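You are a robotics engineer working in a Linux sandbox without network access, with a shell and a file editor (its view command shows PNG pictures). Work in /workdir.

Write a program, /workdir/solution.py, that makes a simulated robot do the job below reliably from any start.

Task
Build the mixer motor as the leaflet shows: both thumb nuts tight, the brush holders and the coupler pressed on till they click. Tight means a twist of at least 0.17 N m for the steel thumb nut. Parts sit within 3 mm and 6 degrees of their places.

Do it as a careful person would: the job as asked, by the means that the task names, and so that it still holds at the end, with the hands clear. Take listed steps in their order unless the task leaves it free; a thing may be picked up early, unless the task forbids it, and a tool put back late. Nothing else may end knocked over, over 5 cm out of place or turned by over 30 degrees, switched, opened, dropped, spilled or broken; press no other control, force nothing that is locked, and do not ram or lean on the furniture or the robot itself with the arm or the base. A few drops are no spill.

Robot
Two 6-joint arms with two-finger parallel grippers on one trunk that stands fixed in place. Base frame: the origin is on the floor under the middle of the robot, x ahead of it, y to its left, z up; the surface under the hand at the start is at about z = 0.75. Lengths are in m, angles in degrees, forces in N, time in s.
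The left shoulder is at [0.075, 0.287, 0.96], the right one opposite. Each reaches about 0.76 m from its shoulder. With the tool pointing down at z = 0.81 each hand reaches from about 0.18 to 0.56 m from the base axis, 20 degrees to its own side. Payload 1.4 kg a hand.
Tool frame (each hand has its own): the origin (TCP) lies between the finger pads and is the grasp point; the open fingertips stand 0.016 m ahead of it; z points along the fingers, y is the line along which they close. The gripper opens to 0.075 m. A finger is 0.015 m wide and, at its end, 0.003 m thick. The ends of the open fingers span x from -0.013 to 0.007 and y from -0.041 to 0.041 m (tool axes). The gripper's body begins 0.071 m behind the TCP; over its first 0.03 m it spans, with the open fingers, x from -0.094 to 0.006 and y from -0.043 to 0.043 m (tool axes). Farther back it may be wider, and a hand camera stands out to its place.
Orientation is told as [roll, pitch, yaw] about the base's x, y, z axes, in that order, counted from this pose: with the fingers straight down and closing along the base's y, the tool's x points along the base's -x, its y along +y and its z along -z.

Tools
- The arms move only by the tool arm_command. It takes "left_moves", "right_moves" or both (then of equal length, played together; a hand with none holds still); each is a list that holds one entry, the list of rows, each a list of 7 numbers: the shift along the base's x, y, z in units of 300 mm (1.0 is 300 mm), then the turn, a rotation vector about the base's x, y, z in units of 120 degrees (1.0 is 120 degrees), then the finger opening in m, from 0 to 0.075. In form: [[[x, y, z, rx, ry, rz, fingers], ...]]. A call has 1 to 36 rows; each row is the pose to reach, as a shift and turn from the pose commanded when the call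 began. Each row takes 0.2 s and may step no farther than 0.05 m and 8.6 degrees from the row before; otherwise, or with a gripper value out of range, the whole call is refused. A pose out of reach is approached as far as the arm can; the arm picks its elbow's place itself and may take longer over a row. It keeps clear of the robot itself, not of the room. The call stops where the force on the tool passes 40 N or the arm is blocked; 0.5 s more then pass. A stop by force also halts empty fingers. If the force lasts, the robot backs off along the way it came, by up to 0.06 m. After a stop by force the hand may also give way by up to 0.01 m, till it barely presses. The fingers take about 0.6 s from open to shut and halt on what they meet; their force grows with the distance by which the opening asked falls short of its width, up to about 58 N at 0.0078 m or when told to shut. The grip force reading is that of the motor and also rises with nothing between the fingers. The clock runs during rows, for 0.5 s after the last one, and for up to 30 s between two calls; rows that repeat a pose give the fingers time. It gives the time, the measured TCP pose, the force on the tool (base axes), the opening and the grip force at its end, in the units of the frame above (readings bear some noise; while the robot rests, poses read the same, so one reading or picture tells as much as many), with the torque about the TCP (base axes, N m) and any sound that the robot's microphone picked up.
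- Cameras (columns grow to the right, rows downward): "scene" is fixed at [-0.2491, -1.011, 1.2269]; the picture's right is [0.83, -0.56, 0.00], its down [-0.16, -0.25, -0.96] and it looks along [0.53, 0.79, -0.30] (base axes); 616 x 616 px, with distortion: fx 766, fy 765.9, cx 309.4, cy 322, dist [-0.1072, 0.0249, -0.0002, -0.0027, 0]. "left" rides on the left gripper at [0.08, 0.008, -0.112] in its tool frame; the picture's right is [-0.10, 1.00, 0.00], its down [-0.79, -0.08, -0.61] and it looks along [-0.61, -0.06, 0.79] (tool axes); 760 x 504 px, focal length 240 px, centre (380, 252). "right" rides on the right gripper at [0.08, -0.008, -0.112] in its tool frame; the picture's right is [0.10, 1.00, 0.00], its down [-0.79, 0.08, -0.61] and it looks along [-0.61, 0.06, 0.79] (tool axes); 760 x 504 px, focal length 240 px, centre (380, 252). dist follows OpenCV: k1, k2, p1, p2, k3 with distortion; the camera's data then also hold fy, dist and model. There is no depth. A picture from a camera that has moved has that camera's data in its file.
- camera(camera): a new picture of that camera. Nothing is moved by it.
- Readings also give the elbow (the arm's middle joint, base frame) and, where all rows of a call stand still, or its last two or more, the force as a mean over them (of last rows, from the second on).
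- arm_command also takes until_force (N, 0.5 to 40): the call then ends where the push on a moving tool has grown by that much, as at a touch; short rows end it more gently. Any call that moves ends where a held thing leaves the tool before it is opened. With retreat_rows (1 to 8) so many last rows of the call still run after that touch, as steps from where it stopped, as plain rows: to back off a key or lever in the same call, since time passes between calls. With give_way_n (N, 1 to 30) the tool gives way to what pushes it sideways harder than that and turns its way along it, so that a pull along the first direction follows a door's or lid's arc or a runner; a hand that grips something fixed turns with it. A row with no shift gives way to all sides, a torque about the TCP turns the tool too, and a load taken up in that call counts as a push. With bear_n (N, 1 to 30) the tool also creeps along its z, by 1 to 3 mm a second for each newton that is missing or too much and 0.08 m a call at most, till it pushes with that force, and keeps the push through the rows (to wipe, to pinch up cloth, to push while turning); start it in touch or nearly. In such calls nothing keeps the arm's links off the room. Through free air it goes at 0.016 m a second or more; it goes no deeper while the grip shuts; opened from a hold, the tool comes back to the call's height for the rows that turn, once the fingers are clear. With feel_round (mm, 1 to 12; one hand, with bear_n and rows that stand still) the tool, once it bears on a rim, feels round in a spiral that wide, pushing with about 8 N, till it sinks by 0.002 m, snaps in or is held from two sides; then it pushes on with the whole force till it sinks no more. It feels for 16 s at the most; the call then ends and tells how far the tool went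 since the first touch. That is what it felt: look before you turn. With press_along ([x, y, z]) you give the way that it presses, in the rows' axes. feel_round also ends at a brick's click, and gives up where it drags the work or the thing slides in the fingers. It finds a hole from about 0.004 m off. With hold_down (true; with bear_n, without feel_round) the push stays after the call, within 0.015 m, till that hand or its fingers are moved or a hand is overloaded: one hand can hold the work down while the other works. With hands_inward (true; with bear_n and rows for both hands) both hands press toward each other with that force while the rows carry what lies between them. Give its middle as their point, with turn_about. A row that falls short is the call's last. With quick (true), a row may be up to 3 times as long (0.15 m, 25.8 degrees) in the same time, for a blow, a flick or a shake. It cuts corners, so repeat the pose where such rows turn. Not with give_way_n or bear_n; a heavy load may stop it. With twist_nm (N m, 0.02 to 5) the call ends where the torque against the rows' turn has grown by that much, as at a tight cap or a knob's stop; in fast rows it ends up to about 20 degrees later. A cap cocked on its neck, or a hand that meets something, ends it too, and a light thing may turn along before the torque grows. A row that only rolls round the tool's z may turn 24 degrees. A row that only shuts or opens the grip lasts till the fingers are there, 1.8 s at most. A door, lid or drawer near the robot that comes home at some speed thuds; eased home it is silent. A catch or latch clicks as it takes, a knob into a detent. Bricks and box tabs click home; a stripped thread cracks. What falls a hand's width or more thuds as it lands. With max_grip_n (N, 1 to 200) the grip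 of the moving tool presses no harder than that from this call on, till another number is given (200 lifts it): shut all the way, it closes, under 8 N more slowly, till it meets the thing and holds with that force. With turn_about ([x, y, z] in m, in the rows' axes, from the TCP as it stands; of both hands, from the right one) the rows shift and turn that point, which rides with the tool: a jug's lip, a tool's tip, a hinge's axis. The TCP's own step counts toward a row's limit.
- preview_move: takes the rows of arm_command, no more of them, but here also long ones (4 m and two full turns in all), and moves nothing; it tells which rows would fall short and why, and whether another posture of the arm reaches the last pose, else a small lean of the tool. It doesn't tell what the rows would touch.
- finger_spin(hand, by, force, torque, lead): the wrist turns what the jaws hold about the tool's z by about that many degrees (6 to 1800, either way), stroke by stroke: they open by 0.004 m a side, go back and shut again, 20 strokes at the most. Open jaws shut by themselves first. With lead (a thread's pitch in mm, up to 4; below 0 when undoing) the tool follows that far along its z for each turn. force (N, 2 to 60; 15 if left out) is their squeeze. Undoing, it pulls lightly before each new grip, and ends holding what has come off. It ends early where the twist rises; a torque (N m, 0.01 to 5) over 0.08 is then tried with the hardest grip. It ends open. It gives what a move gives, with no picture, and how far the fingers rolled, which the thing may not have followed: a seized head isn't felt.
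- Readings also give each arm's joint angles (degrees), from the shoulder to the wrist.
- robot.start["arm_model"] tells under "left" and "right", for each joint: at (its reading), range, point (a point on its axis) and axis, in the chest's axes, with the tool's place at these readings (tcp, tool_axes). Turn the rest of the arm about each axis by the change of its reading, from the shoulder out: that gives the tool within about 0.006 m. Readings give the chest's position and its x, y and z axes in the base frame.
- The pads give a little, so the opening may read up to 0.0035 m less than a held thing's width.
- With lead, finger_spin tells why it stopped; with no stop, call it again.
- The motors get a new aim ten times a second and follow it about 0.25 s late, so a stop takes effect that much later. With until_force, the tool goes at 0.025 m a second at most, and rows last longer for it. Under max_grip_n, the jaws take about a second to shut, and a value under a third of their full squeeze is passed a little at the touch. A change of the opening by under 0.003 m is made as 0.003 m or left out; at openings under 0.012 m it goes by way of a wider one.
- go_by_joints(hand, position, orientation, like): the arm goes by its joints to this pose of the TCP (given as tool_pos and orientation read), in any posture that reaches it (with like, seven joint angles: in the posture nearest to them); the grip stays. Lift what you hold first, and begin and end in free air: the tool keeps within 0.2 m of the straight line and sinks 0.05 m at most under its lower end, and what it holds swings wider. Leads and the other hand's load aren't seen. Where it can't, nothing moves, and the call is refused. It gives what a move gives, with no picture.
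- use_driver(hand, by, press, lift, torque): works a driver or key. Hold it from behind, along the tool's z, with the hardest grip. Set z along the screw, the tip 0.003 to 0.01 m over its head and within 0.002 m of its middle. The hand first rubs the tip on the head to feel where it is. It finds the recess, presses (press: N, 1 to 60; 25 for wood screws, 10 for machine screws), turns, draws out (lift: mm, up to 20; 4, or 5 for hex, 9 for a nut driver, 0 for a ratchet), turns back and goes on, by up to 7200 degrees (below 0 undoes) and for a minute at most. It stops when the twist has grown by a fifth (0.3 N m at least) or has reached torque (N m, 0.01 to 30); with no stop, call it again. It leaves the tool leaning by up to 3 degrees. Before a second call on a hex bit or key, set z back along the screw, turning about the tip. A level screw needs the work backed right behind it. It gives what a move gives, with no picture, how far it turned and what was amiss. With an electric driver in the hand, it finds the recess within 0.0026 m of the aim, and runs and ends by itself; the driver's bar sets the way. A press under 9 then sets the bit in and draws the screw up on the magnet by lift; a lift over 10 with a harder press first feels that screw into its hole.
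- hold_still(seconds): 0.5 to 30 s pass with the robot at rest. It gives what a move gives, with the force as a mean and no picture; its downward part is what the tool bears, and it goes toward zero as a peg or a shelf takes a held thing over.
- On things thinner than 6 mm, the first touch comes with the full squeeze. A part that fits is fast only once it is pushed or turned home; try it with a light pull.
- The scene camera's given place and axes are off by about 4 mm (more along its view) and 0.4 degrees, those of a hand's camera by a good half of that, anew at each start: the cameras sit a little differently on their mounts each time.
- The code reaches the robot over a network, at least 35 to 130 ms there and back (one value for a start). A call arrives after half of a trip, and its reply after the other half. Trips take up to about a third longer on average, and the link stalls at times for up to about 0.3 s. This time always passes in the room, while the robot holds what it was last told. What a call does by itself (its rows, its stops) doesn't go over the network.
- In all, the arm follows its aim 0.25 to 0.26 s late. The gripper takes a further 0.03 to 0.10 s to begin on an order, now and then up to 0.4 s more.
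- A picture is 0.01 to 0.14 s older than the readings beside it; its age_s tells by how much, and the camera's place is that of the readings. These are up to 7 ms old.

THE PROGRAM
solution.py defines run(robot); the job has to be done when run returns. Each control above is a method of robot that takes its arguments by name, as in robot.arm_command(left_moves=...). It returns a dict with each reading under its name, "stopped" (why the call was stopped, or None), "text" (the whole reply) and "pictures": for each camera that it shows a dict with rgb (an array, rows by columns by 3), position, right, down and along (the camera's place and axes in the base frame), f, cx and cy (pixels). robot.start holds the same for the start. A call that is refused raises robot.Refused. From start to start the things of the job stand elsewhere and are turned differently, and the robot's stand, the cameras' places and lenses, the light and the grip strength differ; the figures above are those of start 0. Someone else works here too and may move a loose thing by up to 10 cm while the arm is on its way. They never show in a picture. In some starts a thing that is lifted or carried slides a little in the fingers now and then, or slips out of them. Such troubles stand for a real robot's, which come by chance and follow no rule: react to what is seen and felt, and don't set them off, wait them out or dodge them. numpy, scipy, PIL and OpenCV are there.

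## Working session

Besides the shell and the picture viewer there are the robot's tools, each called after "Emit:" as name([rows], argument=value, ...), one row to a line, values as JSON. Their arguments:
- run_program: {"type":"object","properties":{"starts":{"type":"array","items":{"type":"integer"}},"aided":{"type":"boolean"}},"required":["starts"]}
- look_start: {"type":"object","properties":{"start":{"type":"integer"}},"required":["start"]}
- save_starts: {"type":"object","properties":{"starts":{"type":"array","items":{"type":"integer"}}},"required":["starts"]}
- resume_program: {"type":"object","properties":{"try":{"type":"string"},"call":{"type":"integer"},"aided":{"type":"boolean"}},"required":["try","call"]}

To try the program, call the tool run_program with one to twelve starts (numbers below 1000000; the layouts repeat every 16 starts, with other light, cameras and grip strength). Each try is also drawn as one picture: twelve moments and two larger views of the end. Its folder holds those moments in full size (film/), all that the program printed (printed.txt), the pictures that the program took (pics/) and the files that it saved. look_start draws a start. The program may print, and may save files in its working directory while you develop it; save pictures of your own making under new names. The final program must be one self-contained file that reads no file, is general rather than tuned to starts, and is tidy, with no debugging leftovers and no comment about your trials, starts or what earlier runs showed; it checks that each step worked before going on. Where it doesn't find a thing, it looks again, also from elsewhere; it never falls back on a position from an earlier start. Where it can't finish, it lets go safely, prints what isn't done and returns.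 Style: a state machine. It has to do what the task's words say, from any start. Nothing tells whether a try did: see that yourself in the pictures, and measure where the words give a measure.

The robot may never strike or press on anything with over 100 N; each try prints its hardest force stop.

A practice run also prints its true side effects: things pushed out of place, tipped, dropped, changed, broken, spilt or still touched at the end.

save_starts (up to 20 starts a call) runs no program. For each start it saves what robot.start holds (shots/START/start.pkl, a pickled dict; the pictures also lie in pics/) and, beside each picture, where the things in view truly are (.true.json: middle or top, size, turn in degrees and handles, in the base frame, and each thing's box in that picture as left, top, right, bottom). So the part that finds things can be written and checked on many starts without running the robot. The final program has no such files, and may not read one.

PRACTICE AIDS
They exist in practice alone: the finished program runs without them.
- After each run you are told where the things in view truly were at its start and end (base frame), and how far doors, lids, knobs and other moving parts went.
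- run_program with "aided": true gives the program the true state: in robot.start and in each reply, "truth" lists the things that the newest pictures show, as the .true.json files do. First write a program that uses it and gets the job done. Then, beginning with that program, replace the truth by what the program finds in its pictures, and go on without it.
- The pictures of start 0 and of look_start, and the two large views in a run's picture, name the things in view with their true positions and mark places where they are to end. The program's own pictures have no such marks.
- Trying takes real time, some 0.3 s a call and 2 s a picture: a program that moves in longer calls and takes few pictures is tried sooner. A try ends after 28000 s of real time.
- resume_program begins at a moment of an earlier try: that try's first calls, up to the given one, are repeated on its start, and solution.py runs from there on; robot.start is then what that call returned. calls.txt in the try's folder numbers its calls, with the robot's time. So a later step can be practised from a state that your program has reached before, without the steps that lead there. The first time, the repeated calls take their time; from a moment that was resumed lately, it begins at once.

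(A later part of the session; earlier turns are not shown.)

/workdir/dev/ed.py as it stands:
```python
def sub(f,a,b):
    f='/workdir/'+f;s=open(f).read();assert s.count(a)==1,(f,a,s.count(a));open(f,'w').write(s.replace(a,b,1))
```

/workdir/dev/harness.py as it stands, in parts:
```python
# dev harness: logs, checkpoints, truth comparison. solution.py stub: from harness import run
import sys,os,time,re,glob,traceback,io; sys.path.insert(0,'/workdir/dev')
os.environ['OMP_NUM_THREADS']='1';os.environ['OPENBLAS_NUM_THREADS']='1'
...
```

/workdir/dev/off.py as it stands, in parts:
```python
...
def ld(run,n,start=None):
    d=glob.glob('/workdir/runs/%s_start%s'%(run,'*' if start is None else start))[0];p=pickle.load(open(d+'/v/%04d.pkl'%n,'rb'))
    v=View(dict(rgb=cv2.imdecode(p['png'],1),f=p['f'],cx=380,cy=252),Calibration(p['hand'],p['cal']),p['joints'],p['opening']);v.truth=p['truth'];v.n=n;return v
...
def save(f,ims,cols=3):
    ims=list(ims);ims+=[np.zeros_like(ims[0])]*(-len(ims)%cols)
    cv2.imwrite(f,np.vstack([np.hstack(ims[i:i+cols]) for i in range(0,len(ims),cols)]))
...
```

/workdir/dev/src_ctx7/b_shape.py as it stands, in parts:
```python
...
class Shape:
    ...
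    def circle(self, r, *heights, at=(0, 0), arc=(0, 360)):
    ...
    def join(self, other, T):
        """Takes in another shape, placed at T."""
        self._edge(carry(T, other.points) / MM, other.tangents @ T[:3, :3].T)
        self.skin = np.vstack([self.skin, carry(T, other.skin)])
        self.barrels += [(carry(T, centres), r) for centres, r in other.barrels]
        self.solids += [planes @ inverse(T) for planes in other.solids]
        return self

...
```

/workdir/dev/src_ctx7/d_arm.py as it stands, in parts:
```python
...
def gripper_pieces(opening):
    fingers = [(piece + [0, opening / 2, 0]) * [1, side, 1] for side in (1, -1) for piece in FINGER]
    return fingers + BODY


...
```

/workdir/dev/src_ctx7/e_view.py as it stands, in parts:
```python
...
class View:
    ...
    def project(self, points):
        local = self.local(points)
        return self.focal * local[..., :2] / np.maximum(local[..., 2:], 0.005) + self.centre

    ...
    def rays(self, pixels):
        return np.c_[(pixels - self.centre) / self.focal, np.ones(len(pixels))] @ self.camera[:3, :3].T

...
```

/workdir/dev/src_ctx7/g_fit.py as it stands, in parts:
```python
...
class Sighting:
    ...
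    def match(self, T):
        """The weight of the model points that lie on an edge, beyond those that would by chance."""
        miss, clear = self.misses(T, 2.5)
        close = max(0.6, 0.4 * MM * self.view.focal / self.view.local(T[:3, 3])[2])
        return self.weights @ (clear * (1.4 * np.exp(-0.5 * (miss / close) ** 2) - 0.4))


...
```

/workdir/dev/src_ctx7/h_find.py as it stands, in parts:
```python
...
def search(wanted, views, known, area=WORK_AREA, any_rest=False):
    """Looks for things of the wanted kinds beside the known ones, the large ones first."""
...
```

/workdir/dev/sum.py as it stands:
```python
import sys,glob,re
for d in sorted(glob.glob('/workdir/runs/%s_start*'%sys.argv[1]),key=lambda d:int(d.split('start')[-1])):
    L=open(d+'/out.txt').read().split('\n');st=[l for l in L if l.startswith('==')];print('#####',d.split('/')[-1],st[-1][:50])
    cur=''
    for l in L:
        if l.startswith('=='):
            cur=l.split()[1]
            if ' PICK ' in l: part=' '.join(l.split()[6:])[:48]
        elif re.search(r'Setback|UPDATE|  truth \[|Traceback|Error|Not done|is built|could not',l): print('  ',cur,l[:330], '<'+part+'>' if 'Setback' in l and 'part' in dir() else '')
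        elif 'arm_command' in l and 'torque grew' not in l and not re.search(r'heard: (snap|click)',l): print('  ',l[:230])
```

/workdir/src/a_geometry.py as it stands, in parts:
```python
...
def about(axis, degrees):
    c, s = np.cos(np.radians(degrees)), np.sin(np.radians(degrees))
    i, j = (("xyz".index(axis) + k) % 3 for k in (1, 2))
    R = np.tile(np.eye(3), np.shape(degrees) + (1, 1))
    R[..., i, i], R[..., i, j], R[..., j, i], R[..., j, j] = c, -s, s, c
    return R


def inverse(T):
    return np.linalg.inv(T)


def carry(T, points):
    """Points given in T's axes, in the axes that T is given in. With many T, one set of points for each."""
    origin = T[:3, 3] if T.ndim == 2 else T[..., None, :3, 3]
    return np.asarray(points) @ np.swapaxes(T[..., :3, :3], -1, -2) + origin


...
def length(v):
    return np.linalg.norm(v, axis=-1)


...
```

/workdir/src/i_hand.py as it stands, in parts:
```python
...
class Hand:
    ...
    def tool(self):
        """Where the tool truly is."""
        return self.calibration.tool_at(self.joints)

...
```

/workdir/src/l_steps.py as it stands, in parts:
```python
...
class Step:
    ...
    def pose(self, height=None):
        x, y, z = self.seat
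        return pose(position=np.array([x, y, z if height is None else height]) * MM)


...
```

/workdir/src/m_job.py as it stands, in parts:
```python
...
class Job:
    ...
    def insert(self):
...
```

```bash
cd /workdir; python3 dev/sum.py 028 | cut -c1-260
```

```text
##### 028_start40 == #950 FINISH t=1433 real=1591 cpu=147 
   #130 Setback in INSERT: the bearing does not go in <bearing left pitch 0 pinch 0 cost 1.8 (array([0.>
   #166 Setback in INSERT: the bearing does not go in <bearing left pitch 0 pinch 0 cost 1.8 (array([0.>
   #246 Setback in RELEASE: the motor is not where it was <bearing right pitch 8 pinch 0 cost 1.9 (array([0>
      #251 arm_command {} None ['heard: thud']
   #250    #261 UPDATE lost [('armature', array([ 0.38, -0.11,  0.81]))] found [] missing ['armature', 'bearing'] 
   #250       truth [('motor frame', [0.404, -0.344, 0.804], 0), ('ball bearing', [0.399, -0.343, 0.779], 30), ('armature', [0.371, -0.198, 0.768], 90)] 
   #250    #310 UPDATE lost [] found [] missing ['armature', 'bearing'] 
   #250       truth [('armature', [0.371, -0.198, 0.768], 90)] 
   #310 Setback in CHECK: the bearing is not on the motor <bearing right pitch 8 pinch 0 cost 1.9 (array([0>
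   #320    #330 UPDATE lost [] found [] missing ['armature', 'bearing'] 
   #320       truth [('armature', [0.371, -0.198, 0.768], 90)] 
   #320    #380 UPDATE lost [] found [] missing ['armature', 'bearing'] 
   #320       truth [('armature', [0.371, -0.198, 0.768], 90)] 
   #388 Setback in INSERT: the bearing does not go in <bearing right pitch -8 pinch 0 cost 1.6 (array([>
   #423    #447 UPDATE lost [('thumb nut', array([0.46, 0.2 , 0.76]))] found [] missing ['armature', 'bearing', 'bearing', 'thumb nut'] 
   #423       truth [('armature', [0.371, -0.198, 0.768], 90), ('steel thumb nut', [0.458, 0.201, 0.757], 0)] 
   #448 Setback in INSERT: the bearing does not go in <bearing right pitch -8 pinch 0 cost 1.6 (array([>
   #483    #507 UPDATE lost [('blue pillar', array([0.27, 0.08, 0.76]))] found [] missing ['armature', 'bearing', 'bearing', 'thumb nut', 'blue pillar'] 
   #483       truth [('short blue pillar', [0.273, 0.083, 0.76], 0), ('armature', [0.371, -0.198, 0.768], 90), ('brush holder', [0.343, 0.32, 0.758], 90), ('steel thumb nut', [0.458, 0.201, 0.757], 0)] 
   #528 Setback in INSERT: the bearing does not go in <bearing right pitch 24 pinch 0 cost 3.3 (array([>
   #562    #586 UPDATE lost [('bridge', array([0.38, 0.24, 0.76]))] found [('thumb nut', array([0.38, 0.24, 0.76]), (0, 0))] missing ['bridge', 'armature', 'bearing', 'bearing', 'blue pillar'] 
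   #562       truth [('short blue pillar', [0.273, 0.083, 0.76], 0), ('armature', [0.375, -0.199, 0.767], 90), ('brush holder', [0.343, 0.32, 0.758], 90), ('steel thumb nut', [0.458, 0.201, 0.757], 0)] 
   #587 Setback in INSERT: the bearing does not go in <bearing right pitch 24 pinch 0 cost 3.3 (array([>
   #621    #645 UPDATE lost [] found [] missing ['bridge', 'armature', 'bearing', 'bearing', 'blue pillar'] 
   #621       truth [('short blue pillar', [0.273, 0.083, 0.76], 0), ('armature', [0.375, -0.199, 0.767], 90), ('brush holder', [0.343, 0.32, 0.758], 90), ('steel thumb nut', [0.458, 0.201, 0.757], 0)] 
   #646 Setback in INSERT: the bearing does not go in <bearing right pitch 24 pinch 0 cost 3.3 (array([>
   #680    #704 UPDATE lost [] found [] missing ['bridge', 'armature', 'bearing', 'bearing', 'blue pillar'] 
   #680       truth [('short blue pillar', [0.273, 0.083, 0.76], 0), ('armature', [0.375, -0.199, 0.767], 90), ('brush holder', [0.343, 0.32, 0.758], 90), ('steel thumb nut', [0.458, 0.201, 0.757], 0)] 
   #722 Setback in INSERT: the bearing does not go in <bearing right pitch -8 pinch 0 cost 9.6 (array([>
   #756    #780 UPDATE lost [] found [] missing ['bridge', 'armature', 'bearing', 'bearing', 'blue pillar'] 
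   #756       truth [('short blue pillar', [0.273, 0.083, 0.76], 0), ('armature', [0.375, -0.199, 0.767], 90), ('brush holder', [0.343, 0.32, 0.758], 90), ('steel thumb nut', [0.458, 0.201, 0.757], 0)] 
   #781 Setback in INSERT: the bearing does not go in <bearing right pitch -8 pinch 0 cost 9.6 (array([>
   #815    #839 UPDATE lost [] found [] missing ['bridge', 'armature', 'bearing', 'bearing', 'blue pillar'] 
   #815       truth [('short blue pillar', [0.273, 0.083, 0.76], 0), ('armature', [0.375, -0.199, 0.767], 90), ('steel thumb nut', [0.458, 0.201, 0.757], 0)] 
   #840 Setback in INSERT: the bearing does not go in <bearing right pitch -8 pinch 0 cost 9.6 (array([>
   #874    #898 UPDATE lost [] found [] missing ['bridge', 'armature', 'bearing', 'bearing', 'blue pillar'] 
   #874       truth [('short blue pillar', [0.273, 0.083, 0.76], 0), ('armature', [0.375, -0.199, 0.767], 90), ('steel thumb nut', [0.458, 0.201, 0.757], 0)] 
   #917 Setback in INSERT: the bearing does not go in <bearing right pitch 24 pinch 0 cost 15.3 (array(>
   #950 Not done: bearing, brush holder, brush holder, brass pillar, brass pillar, stator, armature, blue pillar, blue pillar, bridge, thumb nut, thumb nut, bearing, fan, coupler 
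##### 028_start41 == #813 FINISH t=1414 real=1616 cpu=78 
   #52 Setback in PICK: the brush holder is not where it was <brush holder left pitch 0 pinch 3 cost 0.1 (arra>
   #55    #65 UPDATE lost [] found [('brush holder', array([0.54, 0.15, 0.76]), (90, 7.9))] missing [] 
   #55       truth [] 
   #276 Setback in RELEASE: the motor is not where it was <stator left pitch 0 pinch 0 cost 0.2 (array([0.3>
   #280    #290 UPDATE lost [] found [] missing ['stator'] 
   #280       truth [] 
      #383 arm_command {} stopped in row 6 (left hand): the held thing left the tool; the commanded pose is now the measured one ['heard: thud', 'stopped in row 6 (left hand): the held thing left the tool; the commanded pose is now t
   #382 Setback in BRING: the left hand was stopped: stopped in row 6 (left hand): the held thing left the tool; the commanded pose is now the measured one <bridge left pitch 0 pinch 0 cost 0.1 (array([0.5>
   #383    #393 UPDATE lost [] found [('bridge', array([0.53, 0.27, 0.76]), (0, 0))] missing [] 
   #383       truth [] 
   #414 Setback in RELEASE: the motor is not where it was <bridge left pitch 0 pinch 0 cost 0.1 (array([0.5>
   #418    #428 UPDATE lost [] found [] missing ['bridge'] 
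   #418       truth [] 
      #469 arm_command {} stopped in row 1 (left hand): the held thing left the tool; the commanded pose is now the measured one ['stopped in row 1 (left hand): the held thing left the tool; the commanded pose is now the measured one
   #468 Setback in BRING: the left hand was stopped: stopped in row 1 (left hand): the held thing left the tool; the commanded pose is now the measured one <thumb nut left pitch 0 pinch 0 cost 5.9 (array([>
   #470    #481 UPDATE lost [] found [('thumb nut', array([ 0.33, -0.06,  0.76]), (0, 0))] missing [] 
   #470       truth [] 
   #575 Setback in PICK: the thumb nut is not where it was <thumb nut right pitch 0 pinch 0 cost 14.6 (array>
   #578    #588 UPDATE lost [] found [('thumb nut', array([ 0.6 , -0.24,  0.76]), (0, 0))] missing [] 
   #578       truth [] 
      #613 arm_command {} stopped in row 2 (right hand): the held thing left the tool; the commanded pose is now the measured one ['stopped in row 2 (right hand): the held thing left the tool; the commanded pose is now the measured o
   #606 Setback in PICK: the right hand was stopped: stopped in row 2 (right hand): the held thing left the tool; the commanded pose is now the measured one <thumb nut right pitch 0 pinch 0 cost 11.2 (array>
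   #614    #624 UPDATE lost [] found [('thumb nut', array([ 0.38, -0.22,  0.76]), (0, 0))] missing [] 
   #614       truth [] 
   #813 The motor is built. 
##### 028_start42 == #885 FINISH t=1543 real=1697 cpu=80 
   #132 Setback in INSERT: the bearing does not go in <bearing right pitch 0 pinch 0 cost 1.8 (array([ >
   #182 Setback in INSERT: the bearing does not go in <bearing right pitch 0 pinch 0 cost 1.8 (array([ >
   #433 Setback in INSERT: the stator does not go in <stator left pitch 32 pinch 0 cost 3.1 (array([0.>
   #479 Setback in RELEASE: the motor is not where it was <stator left pitch 32 pinch 0 cost 3.1 (array([0.>
   #483    #495 UPDATE lost [] found [] missing ['stator'] 
   #483       truth [] 
   #885 The motor is built. 
##### 028_start43 == #846 FINISH t=1476 real=1909 cpu=82 
   #138 Setback in INSERT: the bearing does not go in <bearing right pitch 8 pinch 0 cost 1.9 (array([ >
   #173 Setback in INSERT: the bearing does not go in <bearing right pitch 8 pinch 0 cost 1.9 (array([ >
      #832 arm_command {} None ['left hand out of reach, approached as far as the arm can: row 6 (row 6: joint 4 at its end (1 is at the shoulder); short by 0.006 m and 0.0 degrees)']
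      #847 arm_command {} None ['left hand out of reach, approached as far as the arm can: row 1 (row 1: joint 4 at its end (1 is at the shoulder); short by 0.008 m and 0.0 degrees)']
   #846 The motor is built. 
##### 028_start44 == #894 FINISH t=1554 real=1752 cpu=77 
   #132 Setback in INSERT: the bearing does not go in <bearing left pitch 4 pinch 0 cost 1.8 (array([0.>
   #168 Setback in INSERT: the bearing does not go in <bearing left pitch 4 pinch 0 cost 1.8 (array([0.>
   #225 Setback in INSERT: the bearing does not go in <bearing right pitch 16 pinch 0 cost 2.9 (array([>
   #261    #286 UPDATE lost [] found [] missing ['bearing'] 
   #261       truth [] 
   #894 The motor is built. 
##### 028_start45 == #769 FINISH t=1314 real=1635 cpu=70 
   #78 Setback in INSERT: the bearing does not go in <bearing left pitch 0 pinch 0 cost 1.7 (array([0.>
   #116 Setback in INSERT: the bearing does not go in <bearing left pitch 0 pinch 0 cost 1.7 (array([0.>
      #717 arm_command {} stopped in row 5 (left hand): the held thing left the tool; the commanded pose is now the measured one ['stopped in row 5 (left hand): the held thing left the tool; the commanded pose is now the measured one
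   #716 Setback in BRING: the left hand was stopped: stopped in row 5 (left hand): the held thing left the tool; the commanded pose is now the measured one <fan left pitch 4 pinch 0 cost 0.1 (array([0.3 , >
   #717    #725 UPDATE lost [] found [('fan', array([0.31, 0.33, 0.76]), (0, 0))] missing [] 
   #717       truth [] 
   #769 The motor is built. 
##### 028_start46 == #609 FINISH t=816 real=837 cpu=49 
   #101 Setback in INSERT: the bearing does not go in <bearing left pitch 0 pinch 0 cost 1.7 (array([0.>
   #157 Setback in INSERT: the bearing does not go in <bearing left pitch 0 pinch 0 cost 1.7 (array([0.>
   #198 Setback in INSERT: the bearing does not go in <bearing left pitch 0 pinch 0 cost 1.7 (array([0.>
   #235    #259 UPDATE lost [] found [] missing ['bearing'] 
   #235       truth [] 
   #260 Setback in INSERT: the bearing does not go in <bearing left pitch 0 pinch 0 cost 1.7 (array([0.>
   #319 Setback in INSERT: the left hand fell short <bearing left pitch 0 pinch 0 cost 1.7 (array([0.>
   #339 Setback in BRING: the left hand fell short <bearing left pitch 0 pinch 0 cost 1.7 (array([0.>
   #342 Setback in INSERT: the left hand fell short <bearing left pitch 0 pinch 0 cost 1.7 (array([0.>
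   #394 Setback in FIND: the left hand fell short <bearing left pitch 0 pinch 0 cost 1.7 (array([0.>
   #414 Setback in INSERT: the left hand fell short <bearing left pitch 0 pinch 0 cost 1.7 (array([0.>
   #466 Setback in BRING: the left hand fell short <bearing left pitch 0 pinch 0 cost 1.7 (array([0.>
   #469 Setback in INSERT: the bearing does not go in <bearing left pitch 0 pinch 0 cost 1.7 (array([0.>
   #524    #548 UPDATE lost [] found [] missing ['bearing'] 
   #524       truth [] 
   #549 Setback in INSERT: the left hand fell short <bearing left pitch 0 pinch 0 cost 1.7 (array([0.>
   #589 Setback in INSERT: the left hand fell short <bearing left pitch 0 pinch 0 cost 1.7 (array([0.>
   #609 Not done: bearing, brush holder, brush holder, brass pillar, brass pillar, stator, armature, blue pillar, blue pillar, bridge, thumb nut, thumb nut, bearing, fan, coupler 
##### 028_start47 == #759 FINISH t=1315 real=1608 cpu=81 
      #704 arm_command {} None ["right hand out of reach, approached as far as the arm can: row 4 (row 4: the arm would meet the robot's body; short by 0.005 m and 1.0 degrees)"]
      #705 arm_command {} None ["right hand out of reach, approached as far as the arm can: row 1 (row 1: the arm would meet the robot's body; short by 0.025 m and 6.0 degrees)"]
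      #706 arm_command {} None ["right hand out of reach, approached as far as the arm can: row 1 (row 1: the arm would meet the robot's body; short by 0.025 m and 6.0 degrees)"]
      #707 arm_command {} None ["right hand out of reach, approached as far as the arm can: row 1 (row 1: the arm would meet the robot's body; short by 0.025 m and 6.0 degrees)"]
      #708 arm_command {} None ["right hand out of reach, approached as far as the arm can: row 1 (row 1: the arm would meet the robot's body; short by 0.025 m and 6.0 degrees)"]
      #709 arm_command {} None ["right hand out of reach, approached as far as the arm can: row 1 (row 1: the arm would meet the robot's body; short by 0.025 m and 6.0 degrees)"]
      #710 arm_command {} None ["right hand out of reach, approached as far as the arm can: row 1 (row 1: the arm would meet the robot's body; short by 0.025 m and 6.0 degrees)"]
      #711 arm_command {} None ["right hand out of reach, approached as far as the arm can: row 1 (row 1: the arm would meet the robot's body; short by 0.004 m and 1.0 degrees)"]
      #712 arm_command {} None ["right hand out of reach, approached as far as the arm can: row 1 (row 1: the arm would meet the robot's body; short by 0.007 m and 1.0 degrees)"]
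      #713 arm_command {} None ["right hand out of reach, approached as far as the arm can: row 1 (row 1: the arm would meet the robot's body; short by 0.011 m and 2.0 degrees)"]
      #714 arm_command {} None ["right hand out of reach, approached as far as the arm can: row 1 (row 1: the arm would meet the robot's body; short by 0.014 m and 3.0 degrees)"]
      #715 arm_command {} None ["right hand out of reach, approached as far as the arm can: row 1 (row 1: the arm would meet the robot's body; short by 0.017 m and 4.0 degrees)"]
      #716 arm_command {} None ["right hand out of reach, approached as far as the arm can: row 1 (row 1: the arm would meet the robot's body; short by 0.02 m and 4.0 degrees)"]
      #717 arm_command {} None ["right hand out of reach, approached as far as the arm can: row 1 (row 1: the arm would meet the robot's body; short by 0.024 m and 5.0 degrees)"]
      #718 arm_command {} None ["right hand out of reach, approached as far as the arm can: row 1 (row 1: the arm would meet the robot's body; short by 0.003 m and 1.0 degrees)"]
      #719 arm_command {} None ["right hand out of reach, approached as far as the arm can: row 1 (row 1: the arm would meet the robot's body; short by 0.007 m and 2.0 degrees)"]
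      #720 arm_command {} None ["right hand out of reach, approached as far as the arm can: row 1 (row 1: the arm would meet the robot's body; short by 0.011 m and 2.0 degrees)"]
      #721 arm_command {} None ["right hand out of reach, approached as far as the arm can: row 1 (row 1: the arm would meet the robot's body; short by 0.013 m and 3.0 degrees)"]
      #722 arm_command {} None ["right hand out of reach, approached as far as the arm can: row 1 (row 1: the arm would meet the robot's body; short by 0.018 m and 4.0 degrees)"]
      #723 arm_command {} None ["right hand out of reach, approached as far as the arm can: row 1 (row 1: the arm would meet the robot's body; short by 0.021 m and 5.0 degrees)"]
      #724 arm_command {} None ["right hand out of reach, approached as far as the arm can: row 1 (row 1: the arm would meet the robot's body; short by 0.025 m and 5.0 degrees)"]
      #725 arm_command {} None ["right hand out of reach, approached as far as the arm can: row 2 (row 2: the arm would meet the robot's body; short by 0.006 m and 1.0 degrees)"]
      #726 arm_command {} None ["right hand out of reach, approached as far as the arm can: row 1 (row 1: the arm would meet the robot's body; short by 0.01 m and 2.0 degrees)"]
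      #727 arm_command {} None ["right hand out of reach, approached as far as the arm can: row 1 (row 1: the arm would meet the robot's body; short by 0.014 m and 3.0 degrees)"]
      #728 arm_command {} None ["right hand out of reach, approached as far as the arm can: row 1 (row 1: the arm would meet the robot's body; short by 0.017 m and 4.0 degrees)"]
      #729 arm_command {} None ["right hand out of reach, approached as far as the arm can: row 1 (row 1: the arm would meet the robot's body; short by 0.021 m and 4.0 degrees)"]
      #730 arm_command {} None ["right hand out of reach, approached as far as the arm can: row 1 (row 1: the arm would meet the robot's body; short by 0.025 m and 5.0 degrees)"]
      #731 arm_command {} None ["right hand out of reach, approached as far as the arm can: row 1 (row 1: the arm would meet the robot's body; short by 0.028 m and 6.0 degrees)"]
      #732 arm_command {} None ["right hand out of reach, approached as far as the arm can: row 1 (row 1: the arm would meet the robot's body; short by 0.003 m and 0.0 degrees)"]
   #692 Setback in INSERT: the motor is not where it was <coupler right pitch 24 pinch 0 cost 2.4 (array([>
   #736 Setback in FIND: the right hand fell short <coupler right pitch 24 pinch 0 cost 2.4 (array([>
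   #737    #745 UPDATE lost [] found [] missing ['coupler'] 
   #737       truth [] 
   #759 The motor is built. 
```

```bash
cd /workdir; python3 - <<'E'
import sys; sys.path.insert(0,'/workdir/dev')
from ed import sub
sub('dev/sum.py',"elif 'arm_command' in l and 'torque grew' not in l and not re.search(r'heard: (snap|click)',l): print('  ',l[:230])",
"""elif 'out of reach' in l:
            if not oor: print('  ',l[:180])
            oor+=1
        elif 'arm_command' in l and 'torque grew' not in l and 'left the tool' not in l and not re.search(r'heard: (snap|click)',l): print('  ',l[:200])""")
sub('dev/sum.py',"    cur=''","    cur='';oor=0")
sub('dev/sum.py',"if ' PICK ' in l: part=' '.join(l.split()[6:])[:48]","oor=0\n            if ' PICK ' in l: part=' '.join(l.split()[6:]).split(' cost')[0]")
sub('dev/sum.py',"print('  ',cur,l[:330],","'truth []' in l or print('  ',cur,re.sub(r'stopped in row.*left the tool.*','SLIP',l)[:250],")
E
grep -n "" runs/028_start45/out.txt | sed -n '/#7[0-9] PICK/,/#11[0-9] RECOVER/p' | cut -d: -f2- | cut -c1-220 | head -60
```

```text
(no output)
```

```bash
cd /workdir; grep -n "^==" runs/028_start45/out.txt | head -14 | cut -c1-100; awk '/INSERT/{c++} c==1' runs/028_start45/out.txt | cut -c1-200 | grep -v "load match" | head -30;  grep -B8 -m1 "BRING" runs/028_start45/out.txt | cut -c1-200
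```

```text
1:== #0 SURVEY t=0 real=0 cpu=0 
2:== #52 PLAN t=80 real=96 cpu=18 
3:== #52 HAUL t=80 real=96 cpu=18 
16:== #68 PLAN t=117 real=120 cpu=18 
17:== #68 PICK t=117 real=122 cpu=21 bearing left pitch 0 pinch 0 cost 1.7 (array([0.26, 0.06, 0.75]
23:== #77 BRING t=130 real=130 cpu=21 
24:== #78 INSERT t=133 real=134 cpu=21 
76:== #114 RECOVER t=181 real=194 cpu=23 
77:== #115 FIND t=183 real=196 cpu=23 
78:== #115 PLAN t=183 real=196 cpu=23 
79:== #115 BRING t=183 real=197 cpu=24 
80:== #116 INSERT t=185 real=198 cpu=24 
132:== #152 RECOVER t=233 real=261 cpu=25 
133:== #153 FIND t=236 real=263 cpu=25 
== #78 INSERT t=133 real=134 cpu=21 
   #79 motor match 0.61 shift [ 0.1   0.38 -1.12 -0.01  0.09  0.04] part at [  0.62  -0.83 125.55]  bearing (-1.1 0.9 z0 126.0) t1 y-162
   #83 arrive miss [-0.73  0.65 -2.02  0.13 -0.02  0.13]
   #84 motor match 0.62 shift [-0.44 -0.2   0.59  0.05 -0.18 -0.03] part at [-0.3  -1.29 32.37]  bearing (-0.2 2.0 z0 33.0) t1 y-162
   #85 work (0.002,) at [-1.99 -2.27 30.92] miss [ -1.91   1.98 -13.43   0.73   0.3    0.03] F [ 0.5 -0.9  6.6]
   #86 motor match 0.59 shift [-0.35 -0.81 -0.98  0.09 -0.06 -0.17] part at [-1.08 -2.56 31.94]  bearing (0.7 3.1 z0 32.0) t1 y-161
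   #87 work () at [-1.24 -2.15 33.04] miss [-1.87  1.19 -4.05  0.83  0.32 -0.14] F [-0.2  1.7  1.3]
   #88 motor match 0.59 shift [-0.47 -0.11  1.07  0.01  0.07 -0.03] part at [-1.07 -2.57 31.95]  bearing (0.7 3.1 z0 32.0) t1 y-161
   #89 work (0.0025,) at [-1.63 -2.97 30.92] miss [ -4.05   2.38 -13.44   0.99   0.8   -0.15] F [-0.5  0.7  5.6]
   #90 motor match 0.60 shift [-0.16 -0.39 -0.94 -0.01 -0.03 -0.02] part at [-1.24 -3.11 31.82]  bearing (0.7 3.1 z0 32.0) t1 y-161
   #91 work () at [-0.79 -2.82 32.63] miss [-2.5   0.78 -3.65  0.96  0.6  -0.18] F [-0.4  2.1  0.8]
   #92 motor match 0.60 shift [-0.22  0.47  0.74  0.01  0.06 -0.02] part at [-1.25 -3.05 31.92]  bearing (0.7 3.1 z0 32.0) t1 y-161
   #93 work (0.003,) at [-1.69 -3.61 31.31] miss [ -6.46   3.34 -13.82   1.12   1.12  -0.19] F [ 2.6 -0.2  7.9]
   #94 motor match 0.61 shift [ 0.15 -0.54 -0.53 -0.09  0.02 -0.07] part at [-1.21 -3.38 31.85]  bearing (0.6 4.1 z0 32.0) t2 y-161
   #95 work () at [-0.74 -2.72 32.36] miss [-2.36  0.78 -3.37  0.77  0.75 -0.28] F [-2.4  2.1  0.8]
   #96 motor match 0.59 shift [-0.24  0.43  0.41  0.1   0.02  0.05] part at [-1.1  -3.01 31.95]  bearing (0.7 3.1 z0 32.0) t1 y-161
   #97 work (0.0035,) at [-2.22 -4.2  30.84] miss [ -8.28   4.64 -13.35   1.59   1.8   -0.29] F [-0.2  1.8  6.9]
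   #98 motor match 0.62 shift [ 0.03 -0.48 -0.84 -0.06  0.06  0.02] part at [-1.76 -4.08 31.68]  bearing (1.6 4.2 z0 32.0) t2 y-161
   #99 work () at [-0.63 -2.42 32.81] miss [-2.12  0.6  -3.82  0.89  0.61 -0.21] F [-0.7  2.5  1.8]
   #100 motor match 0.60 shift [ 0.18  0.53  0.91  0.03 -0.1  -0.06] part at [-1.15 -2.35 31.92]  bearing (0.7 3.1 z0 32.0) t1 y-161
   #101 work (0.0025,) at [-2.02 -3.67 30.79] miss [ -7.79   5.56 -13.31   1.57   1.74  -0.32] F [-1.4  0.7  5.4]
   #102 motor match 0.60 shift [-0.13 -0.07 -0.88  0.04  0.01 -0.01] part at [-1.9  -3.81 31.65]  bearing (1.6 4.2 z0 32.0) t2 y-161
   #103 work () at [-1.05 -2.04 32.58] miss [-1.82  1.   -3.59  0.83  0.23 -0.39] F [-0.4  1.7  1.6]
   #104 motor match 0.62 shift [ 0.31 -0.01  0.73  0.01 -0.07  0.08] part at [-1.1  -1.75 31.88]  bearing (0.8 2.1 z0 32.0) t1 y-161
   #105 work (0.004,) at [-1.96 -3.42 30.86] miss [ -7.52   6.6  -13.39   1.93   1.78  -0.24] F [0.1 0.  6.2]
   #106 motor match 0.61 shift [-0.11  0.46 -0.64  0.04  0.04 -0.01] part at [-2.38 -3.57 31.51]  bearing (1.6 4.2 z0 32.0) t3 y-162
   #107 work () at [-1.75 -1.3  32.74] miss [-0.99  1.52 -3.75  1.09  0.29 -0.21] F [1.  0.4 1. ]
   #108 motor match 0.61 shift [-0.11 -0.25  0.87  0.   -0.07 -0.04] part at [-1.49 -1.42 31.85]  bearing (0.8 2.1 z0 32.0) t1 y-162
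   #109 work (0.003,) at [-1.88 -3.82 30.73] miss [ -8.01   6.7  -13.25   1.85   1.52  -0.3 ] F [-0.4 -0.9  6.6]
   #110 motor match 0.62 shift [ 0.59  0.27 -0.7  -0.04  0.11  0.07] part at [-2.25 -3.23 31.41]  bearing (1.7 3.2 z0 32.0) t3 y-162
   TRUTH frame [0.401, 0.069] -96.0 t0: 
== #68 PLAN t=117 real=120 cpu=18 
== #68 PICK t=117 real=122 cpu=21 bearing left pitch 0 pinch 0 cost 1.7 (array([0.26, 0.06, 0.75]), (0, 0)) -> (0, 0, 19)
   #70 SEEN bearing match 0.71 shift [-0.18  0.2   0.17 -0.01  0.01  2.19] truth-est [ 0.5  -0.88  0.05]
   #71 arrive miss [ 0.93  0.35 -0.87 -0.12  0.16  0.51]
   #75 arrive miss [ 0.34 -0.11 -0.18 -0.17 -0.23 -0.09]
   #76 fingers 17.0 -> 24.3 49.7
   #76 TAKEN miss [-0.44  0.44  0.45 -0.12  0.16  0.01] truth-est [ 0.54 -0.54  0.05]
== #77 BRING t=130 real=130 cpu=21 
```

```bash
cd /workdir/dev; cat > /tmp/a.py <<'E'
import sys; sys.path.insert(0,'/workdir/dev')
from off import *
import re
for run,rng in (('026',range(32,40)),('028',range(40,48))):
 for s in rng:
    d='/workdir/runs/%s_start%d'%(run,s)
    L=open(d+'/out.txt').read().split('\n');pk=None;i=0;rows=[]
    for k,l in enumerate(L):
        if ' PICK ' in l and l.startswith('=='):
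            pk=l
            if 'holder' in l and '21)' in l: break
        if l.startswith('==') and (' INSERT ' in l or ' FIT ' in l) and '(0, 0, 19)' in pk:
            best=None
            for m in L[k+1:]:
                if m.startswith('=='): break
                z=re.search(r'#(\d+) motor match.*bearing \((\S+) (\S+) z0 (\S+)\) t(\d+)',m)
                if z and (best is None or float(z[4])<float(best[4])): best=z
            if not best: continue
            v=ld(run,int(best[1]),s);fr=[t for t in v.truth if t['name']=='motor frame'][0]
            F=pose(about('z',fr['yaw']),[*fr['centre'][:2],.75]);tr=[t for t in v.truth if t['name']=='ball bearing'];b=min(tr,key=lambda t:length(np.array(t['centre'][:2])-fr['centre'][:2]))
            p=re.search(r'(\w+) pitch (-?\d+)',pk)
            studs=carry(inverse(v.tool)@F,np.array([[.04,0,.108],[-.04,0,.108]]))*1e3
            print(s,p[1][0],p[2],'z0',best[4],'tilt',best[5],'w %.1f'%(v.opening*1e3),'studs in tool',studs[0].round(0),studs[1].round(0))
E
python3 /tmp/a.py
```

```text
32 l -8 z0 23.0 tilt 0 w 24.5 studs in tool [ 11. -39. -66.] [ 10.  41. -66.]
32 l -8 z0 23.0 tilt 1 w 24.3 studs in tool [ 11. -42. -65.] [ 10.  38. -66.]
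32 l -8 z0 24.0 tilt 1 w 24.1 studs in tool [ 12. -40. -65.] [ 11.  40. -66.]
32 l -8 z0 24.0 tilt 0 w 24.1 studs in tool [ 11. -41. -66.] [ 10.  39. -66.]
32 l -8 z0 24.0 tilt 1 w 24.1 studs in tool [ 13. -41. -65.] [ 11.  39. -66.]
32 l -8 z0 24.0 tilt 1 w 24.1 studs in tool [ 12. -40. -65.] [ 11.  40. -66.]
32 l -8 z0 24.0 tilt 1 w 24.1 studs in tool [ 11. -40. -65.] [ 10.  40. -67.]
32 l -8 z0 24.0 tilt 1 w 24.1 studs in tool [ 13. -42. -65.] [ 11.  38. -66.]
32 l -8 z0 24.0 tilt 0 w 24.1 studs in tool [ 13. -42. -65.] [ 11.  38. -66.]
33 l -12 z0 22.0 tilt 0 w 24.8 studs in tool [ 16. -40. -65.] [ 17.  40. -65.]
34 l 40 z0 22.0 tilt 0 w 24.8 studs in tool [-47. -41. -48.] [-47.  39. -49.]
35 r 40 z0 23.0 tilt 1 w 24.6 studs in tool [-44. -40. -52.] [-57.  38. -41.]
35 r 40 z0 23.0 tilt 2 w 24.6 studs in tool [-45. -39. -52.] [-58.  39. -40.]
35 r 40 z0 23.0 tilt 1 w 24.5 studs in tool [-44. -40. -52.] [-56.  38. -41.]
35 r 40 z0 23.0 tilt 2 w 24.5 studs in tool [-45. -39. -52.] [-57.  39. -39.]
35 r 40 z0 23.0 tilt 1 w 24.5 studs in tool [-44. -39. -53.] [-56.  39. -41.]
35 r 40 z0 23.0 tilt 1 w 24.5 studs in tool [-44. -39. -52.] [-56.  39. -41.]
35 r 40 z0 23.0 tilt 1 w 24.4 studs in tool [-44. -39. -53.] [-56.  39. -41.]
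36 r 40 z0 22.0 tilt 1 w 24.1 studs in tool [-53.  41. -44.] [-50. -39. -47.]
37 l -12 z0 22.0 tilt 1 w 24.8 studs in tool [ 15.  41. -65.] [ 12. -39. -66.]
38 l 40 z0 22.0 tilt 0 w 24.4 studs in tool [-50.  40. -46.] [-49. -40. -47.]
39 r -12 z0 22.0 tilt 1 w 24.7 studs in tool [ 16. -42. -64.] [ 16.  38. -65.]
40 l 0 z0 31.0 tilt 0 w 24.0 studs in tool [  2.  40. -56.] [  1. -40. -56.]
40 l 0 z0 31.0 tilt 1 w 24.0 studs in tool [ -0.  40. -56.] [ -1. -40. -57.]
40 r 8 z0 29.0 tilt 4 w 24.4 studs in tool [ -8. -40. -56.] [ -7.  40. -57.]
40 r -8 z0 29.0 tilt 0 w 24.6 studs in tool [  8. -38. -58.] [  8.  42. -58.]
40 r -8 z0 29.0 tilt 0 w 24.4 studs in tool [  9. -41. -57.] [  9.  39. -58.]
40 r 24 z0 29.0 tilt 1 w 24.6 studs in tool [-27. -39. -52.] [-27.  41. -53.]
40 r 24 z0 29.0 tilt 0 w 24.6 studs in tool [-27. -39. -52.] [-27.  41. -52.]
40 r 24 z0 29.0 tilt 1 w 24.2 studs in tool [-27. -38. -52.] [-26.  42. -53.]
40 r -8 z0 29.0 tilt 1 w 24.0 studs in tool [ 10. -40. -56.] [ 10.  40. -56.]
40 r -8 z0 29.0 tilt 1 w 24.0 studs in tool [ 11. -41. -56.] [ 11.  39. -56.]
40 r -8 z0 29.0 tilt 1 w 24.0 studs in tool [ 10. -41. -56.] [ 10.  39. -56.]
40 r 24 z0 29.0 tilt 1 w 24.2 studs in tool [-28. -40. -52.] [-28.  40. -52.]
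41 l -8 z0 20.0 tilt 1 w 24.6 studs in tool [ 13. -40. -66.] [ 13.  40. -66.]
42 r 0 z0 32.0 tilt 0 w 24.6 studs in tool [  0. -40. -56.] [  0.  40. -57.]
42 r 0 z0 32.0 tilt 0 w 24.6 studs in tool [  0. -40. -56.] [  0.  40. -56.]
42 l -16 z0 22.0 tilt 1 w 24.3 studs in tool [ 12.  38. -65.] [ 31. -39. -59.]
43 r 8 z0 29.0 tilt 1 w 24.4 studs in tool [-10.  39. -57.] [-10. -41. -58.]
43 r 8 z0 28.0 tilt 2 w 24.1 studs in tool [-11.  40. -57.] [-11. -40. -59.]
43 r -16 z0 23.0 tilt 1 w 24.1 studs in tool [ 12. -37. -66.] [ 32.  40. -60.]
44 l 4 z0 30.0 tilt 2 w 24.1 studs in tool [ -7. -40. -57.] [ -6.  40. -56.]
44 l 4 z0 30.0 tilt 0 w 24.1 studs in tool [ -6. -39. -57.] [ -6.  41. -57.]
44 r 16 z0 26.0 tilt 0 w 24.1 studs in tool [-18.  41. -59.] [-18. -39. -59.]
44 r 16 z0 25.0 tilt 1 w 24.1 studs in tool [-20.  41. -60.] [-20. -39. -59.]
45 l 0 z0 32.0 tilt 1 w 24.3 studs in tool [  2. -40. -56.] [  3.  40. -57.]
45 l 0 z0 32.0 tilt 1 w 24.3 studs in tool [  1. -40. -56.] [  2.  40. -57.]
45 r -16 z0 22.0 tilt 0 w 24.3 studs in tool [ 31.  38. -61.] [ 10. -39. -66.]
46 l 0 z0 33.0 tilt 1 w 24.6 studs in tool [  1.  39. -56.] [  1. -41. -56.]
46 l 0 z0 33.0 tilt 1 w 24.6 studs in tool [ -2.  41. -56.] [ -1. -39. -56.]
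46 l 0 z0 30.0 tilt 2 w 24.8 studs in tool [  5.  39. -58.] [  6. -41. -58.]
46 l 0 z0 33.0 tilt 0 w 24.6 studs in tool [  1.  40. -55.] [  2. -40. -56.]
46 l 0 z0 34.0 tilt 1 w 24.6 studs in tool [  3.  40. -55.] [  4. -40. -55.]
46 l 0 z0 33.0 tilt 0 w 24.6 studs in tool [  1.  40. -55.] [  2. -40. -55.]
46 l 0 z0 33.0 tilt 1 w 24.6 studs in tool [  1.  39. -56.] [  2. -41. -57.]
46 l 0 z0 33.0 tilt 1 w 24.6 studs in tool [  0.  39. -56.] [  1. -41. -56.]
46 l 0 z0 34.0 tilt 0 w 24.6 studs in tool [  3.  40. -54.] [  4. -40. -54.]
46 l 0 z0 33.0 tilt 1 w 24.6 studs in tool [ -3.  41. -56.] [ -2. -39. -55.]
47 r -8 z0 20.0 tilt 1 w 24.8 studs in tool [ 10. -39. -66.] [ 11.  41. -66.]
```

```bash
cd /workdir/dev; cat > /tmp/a.py <<'E'
import sys; sys.path.insert(0,'/workdir/dev')
from off import *
import re
for run,rng in (('026',range(32,40)),('028',range(40,48))):
 for s in rng:
    d='/workdir/runs/%s_start%d'%(run,s)
    L=open(d+'/out.txt').read().split('\n');pk=None;i=0;rows=[]
    for k,l in enumerate(L):
        if ' PICK ' in l and l.startswith('=='): pk=l
        if l.startswith('==') and (' INSERT ' in l or ' FIT ' in l) and ('21)' in pk[-6:] or '14)' in pk[-6:]):
            best=None
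            for m in L[k+1:]:
                if m.startswith('=='): break
                z=re.search(r'#(\d+) motor match.*part at \[(.*?)\]',m)
                if z and (best is None or float(z[2].split()[2])<float(best[2].split()[2])): best=z
            if not best: continue
            v=ld(run,int(best[1]),s);fr=[t for t in v.truth if t['name']=='motor frame'][0]
            F=pose(about('z',fr['yaw']),[*fr['centre'][:2],.75])
            p=re.search(r'(\w+) (\w+) pitch (-?\d+)',pk)
            studs=carry(inverse(v.tool)@F,np.array([[.04,0,.108],[-.04,0,.108]]))*1e3
            if any(u[2]<-40 and abs(u[1])<65 and -100<u[0]<10 for u in studs): print(s,p[1],p[3],'z0',best[2].split()[2],'w %.1f'%(v.opening*1e3),'studs in tool',studs[0].round(0),studs[1].round(0))
E
python3 /tmp/a.py; ls /workdir/runs/00[1-7]* -d; ls /workdir/*.png /workdir/dev/*.png /tmp/*.png 2>/dev/null | head -60
```

```text
33 holder 0 z0 20.08 w 15.0 studs in tool [-25. -41. -60.] [-30.  38. -60.]
33 pillar 24 z0 14.63 w 12.3 studs in tool [ 11.  70. -65.] [-24.   0. -48.]
34 holder 8 z0 20.37 w 15.0 studs in tool [-39. -39. -53.] [-37.  41. -53.]
34 pillar 4 z0 11.21 w 12.9 studs in tool [-44. -70. -54.] [ -3.  -1. -57.]
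34 pillar 8 z0 16.22 w 12.4 studs in tool [ -9.   1. -54.] [ 32.  69. -60.]
36 holder 4 z0 20.5 w 15.0 studs in tool [-34.  42. -56.] [-36. -38. -57.]
36 pillar 4 z0 14.11 w 12.3 studs in tool [-49.  64. -54.] [ -4.  -1. -57.]
36 pillar 24 z0 15.74 w 12.9 studs in tool [-30.  -2. -51.] [  6. -71. -68.]
37 holder 0 z0 20.41 w 15.0 studs in tool [-30. -40. -59.] [-29.  40. -59.]
38 holder 8 z0 20.53 w 15.0 studs in tool [-40.  40. -56.] [-39. -40. -56.]
38 holder 16 z0 20.48 w 15.0 studs in tool [  8.  41. -65.] [  8. -39. -65.]
38 pillar 0 z0 13.83 w 12.3 studs in tool [ -1.   1. -57.] [ 68. -39. -57.]
38 pillar -8 z0 13.9 w 12.1 studs in tool [ 30. -78. -52.] [  9.  -1. -56.]
39 holder 0 z0 19.7 w 15.0 studs in tool [-32.  39. -59.] [-27. -41. -60.]
39 pillar 0 z0 13.33 w 12.6 studs in tool [-38.  69. -59.] [  2.  -0. -58.]
39 pillar 4 z0 13.76 w 12.6 studs in tool [ -3.  -0. -57.] [ 34. -71. -60.]
41 holder 0 z0 21.31 w 15.0 studs in tool [-30. -41. -59.] [-30.  39. -58.]
41 pillar 8 z0 14.88 w 12.2 studs in tool [ -9.  -2. -56.] [-88.  -3. -45.]
41 pillar 20 z0 13.91 w 12.8 studs in tool [ 49.  19. -81.] [-23.  -2. -53.]
42 holder 0 z0 20.59 w 15.0 studs in tool [-29. -40. -60.] [-29.  40. -60.]
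42 pillar 0 z0 13.45 w 12.3 studs in tool [  1.   1. -59.] [-39.  70. -58.]
42 pillar 0 z0 15.7 w 12.3 studs in tool [-39. -69. -55.] [  2.   0. -55.]
43 holder 4 z0 20.91 w 15.1 studs in tool [-31.  41. -58.] [-33. -39. -58.]
43 pillar 4 z0 14.46 w 12.6 studs in tool [-44.  70. -56.] [ -5.   0. -58.]
43 pillar 8 z0 13.33 w 12.4 studs in tool [ -8.  -1. -58.] [-49. -70. -52.]
44 holder 0 z0 21.19 w 15.1 studs in tool [-28. -39. -61.] [-27.  41. -60.]
44 pillar 0 z0 13.88 w 12.2 studs in tool [  1.   1. -57.] [ 42.  70. -56.]
45 holder 0 z0 19.67 w 15.0 studs in tool [-29. -40. -59.] [-28.  40. -59.]
45 pillar 0 z0 13.37 w 12.9 studs in tool [-84.   1. -52.] [ -4.  -0. -53.]
45 pillar 0 z0 12.18 w 12.3 studs in tool [ -0.  -0. -59.] [ 56. -57. -59.]
47 holder 0 z0 20.25 w 14.9 studs in tool [-28. -40. -60.] [-27.  40. -59.]
47 pillar 0 z0 13.72 w 12.7 studs in tool [ 80.  -1. -57.] [ -0.   0. -57.]
47 pillar 0 z0 13.54 w 12.3 studs in tool [ -0.  -1. -58.] [-80.   0. -57.]
/workdir/runs/002_start0
/workdir/runs/003_start2
/workdir/runs/004_start0
/workdir/runs/004_start2
/workdir/runs/005_start5
/workdir/runs/006_start0
/workdir/runs/006_start15
/workdir/runs/007_start15
/tmp/a.png
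/tmp/leaf.png
/tmp/sc0.png
/tmp/sc1.png
/tmp/sc2.png
/tmp/sc3.png
/tmp/t.png
/tmp/t2.png
/tmp/v.png
/workdir/dev/layouts.png
/workdir/dev/leaflet.png
```

```bash
cd /workdir/dev; cat > /tmp/a.py <<'E'
import sys; sys.path.insert(0,'/workdir/dev')
from off import *
ims=[]
for n in (86,70):
    v=ld('028',n,45);im=cv2.resize(np.ascontiguousarray(((v.rgb[...,::-1]/255.)**.55*255).astype(np.uint8)),None,fx=2,fy=2,interpolation=cv2.INTER_CUBIC)
    for piece in gripper_pieces(v.opening)[:5]:
        P=v.project(carry(v.tool,piece))*2+.5
        for p,q in zip(P,piece):
            if q[0]>0: cv2.circle(im,tuple(p.astype(int)),3,(0,255,0),-1)
    ims.append(im[380:1000,300:1200])
save('/tmp/a.png',ims,1)
E
python3 /tmp/a.py
```

```text
(no output)
```

View /tmp/a.png

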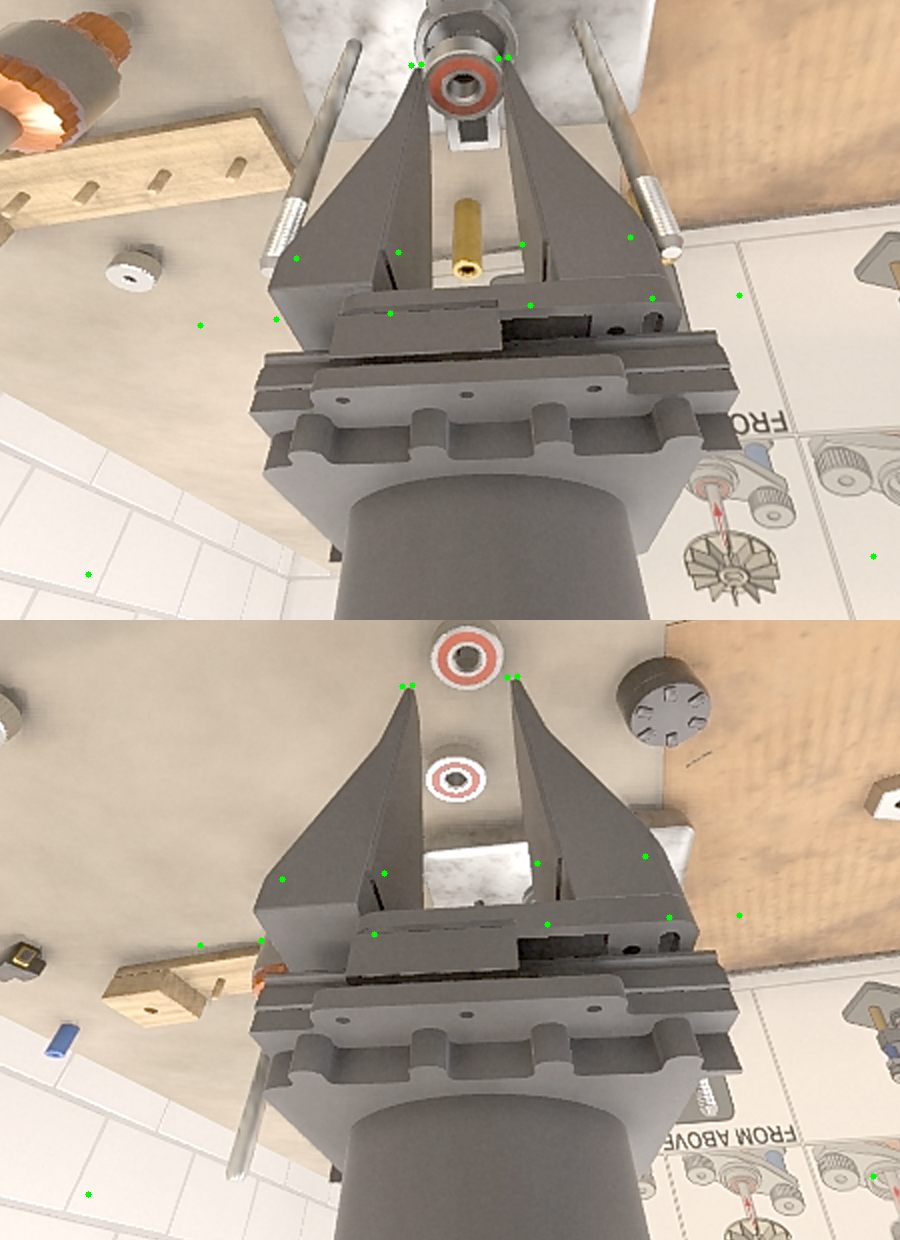

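```bash
cd /workdir; grep -E "#2(4[0-9]|5[0-3]) " runs/028_start40/out.txt | grep -v "load match" | cut -c1-210; python3 - <<'E'
import sys; sys.path.insert(0,'/workdir/dev')
from off import *
for n in (245,249,250):
    try: v=ld('028',n,40);print(n,[ (t['name'],t['centre'],t['yaw'],t['tilt']) for t in v.truth if t['name'] in('motor frame','ball bearing')],v.opening)
    except Exception as e: pass
E
```

```text
   #240 motor match 0.31 shift [ 0.22 -0.13  0.01 -0.12  0.09 -0.13] part at [ 0.45  0.66 23.15]  bearing (1.1 -4.0 z0 29.0) t4 y-54
   #241 work () at [-0.46 -1.65 26.3 ] miss [0.58 1.52 2.67 0.28 0.15 0.  ] F [-0.9 -0.3 -0.3]
   #242 motor match 0.32 shift [ 0.75 -0.23 -0.11  0.16 -0.13 -0.07] part at [-1.09 -1.43 26.41]  bearing (-0.9 -6.0 z0 32.0) t5 y-54
   #243 work (0.0025,) at [ 1.29 -0.39 23.32] miss [-1.22  0.11 -5.8  -0.15  0.43  0.06] F [-3.4 -1.9  1.6]
   #244 motor match 0.31 shift [ 0.22 -1.12  0.34 -0.1   0.23  0.06] part at [ 0.95  0.71 22.95]  bearing (1.1 -4.0 z0 29.0) t4 y-54
   #245 work (0.0, 0.005, 1) at [ 0.56  0.43 23.09] miss [-0.34 -0.39 -3.58 -0.07  0.48  0.11] F [-1.3 -0.4  0.8]
   #246 motor match 0.32 shift [ 0.07  0.25  0.13 -0.05 -0.05 -0.1 ] part at [ 0.57  0.14 22.94]  bearing (1.1 -5.0 z0 29.0) t5 y-54
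== #246 RELEASE t=352 real=347 cpu=35 
   #247 fingers 31.0 -> 25.2 0.1
== #249 RECOVER t=359 real=353 cpu=35 
== #250 FIND t=361 real=354 cpu=35 
   #251 arm_command {} None ['heard: thud']
249 [('motor frame', [0.375, 0.036, 0.826], -1.0, 2), ('ball bearing', [0.375, 0.032, 0.806], -54.0, 7), ('ball bearing', [0.307, -0.047, 0.755], 75.0, 0)] 0.0252
```

```bash
cd /workdir/dev; cat > /tmp/a.py <<'E'
import sys; sys.path.insert(0,'/workdir/dev')
from off import *
v=ld('028',70,45);print(v.opening)
P=np.array([(408,690),(398,715),(383,745),(330,805),(280,865),(262,890),(256,908),(262,940),(517,680),(530,712),(548,738),(600,790),(655,845),(680,880),(692,905),(694,930)],float)
P[:,1]-=620;P=(P+[300,380]-.5)/2
r=v.rays(P)@v.tool[:3,:3];e=v.mount[:3,3]
X=e+r*((0.0065-e[0])/r[:,0])[:,None]
print(np.c_[np.abs(X[:,1])-v.opening/2,X[:,2]].T*1e3)
E
python3 /tmp/a.py
```

```text
0.03
[[  1.07   2.84   5.48  15.23  22.13  23.98  23.81  20.41   2.61   4.51   7.66  16.16  22.98  24.79  24.98  23.59]
 [ 13.62   0.22 -13.46 -34.78 -51.32 -57.2  -61.2  -67.86  13.92  -3.79 -16.1  -36.28 -52.47 -60.71 -65.84 -70.42]]
```

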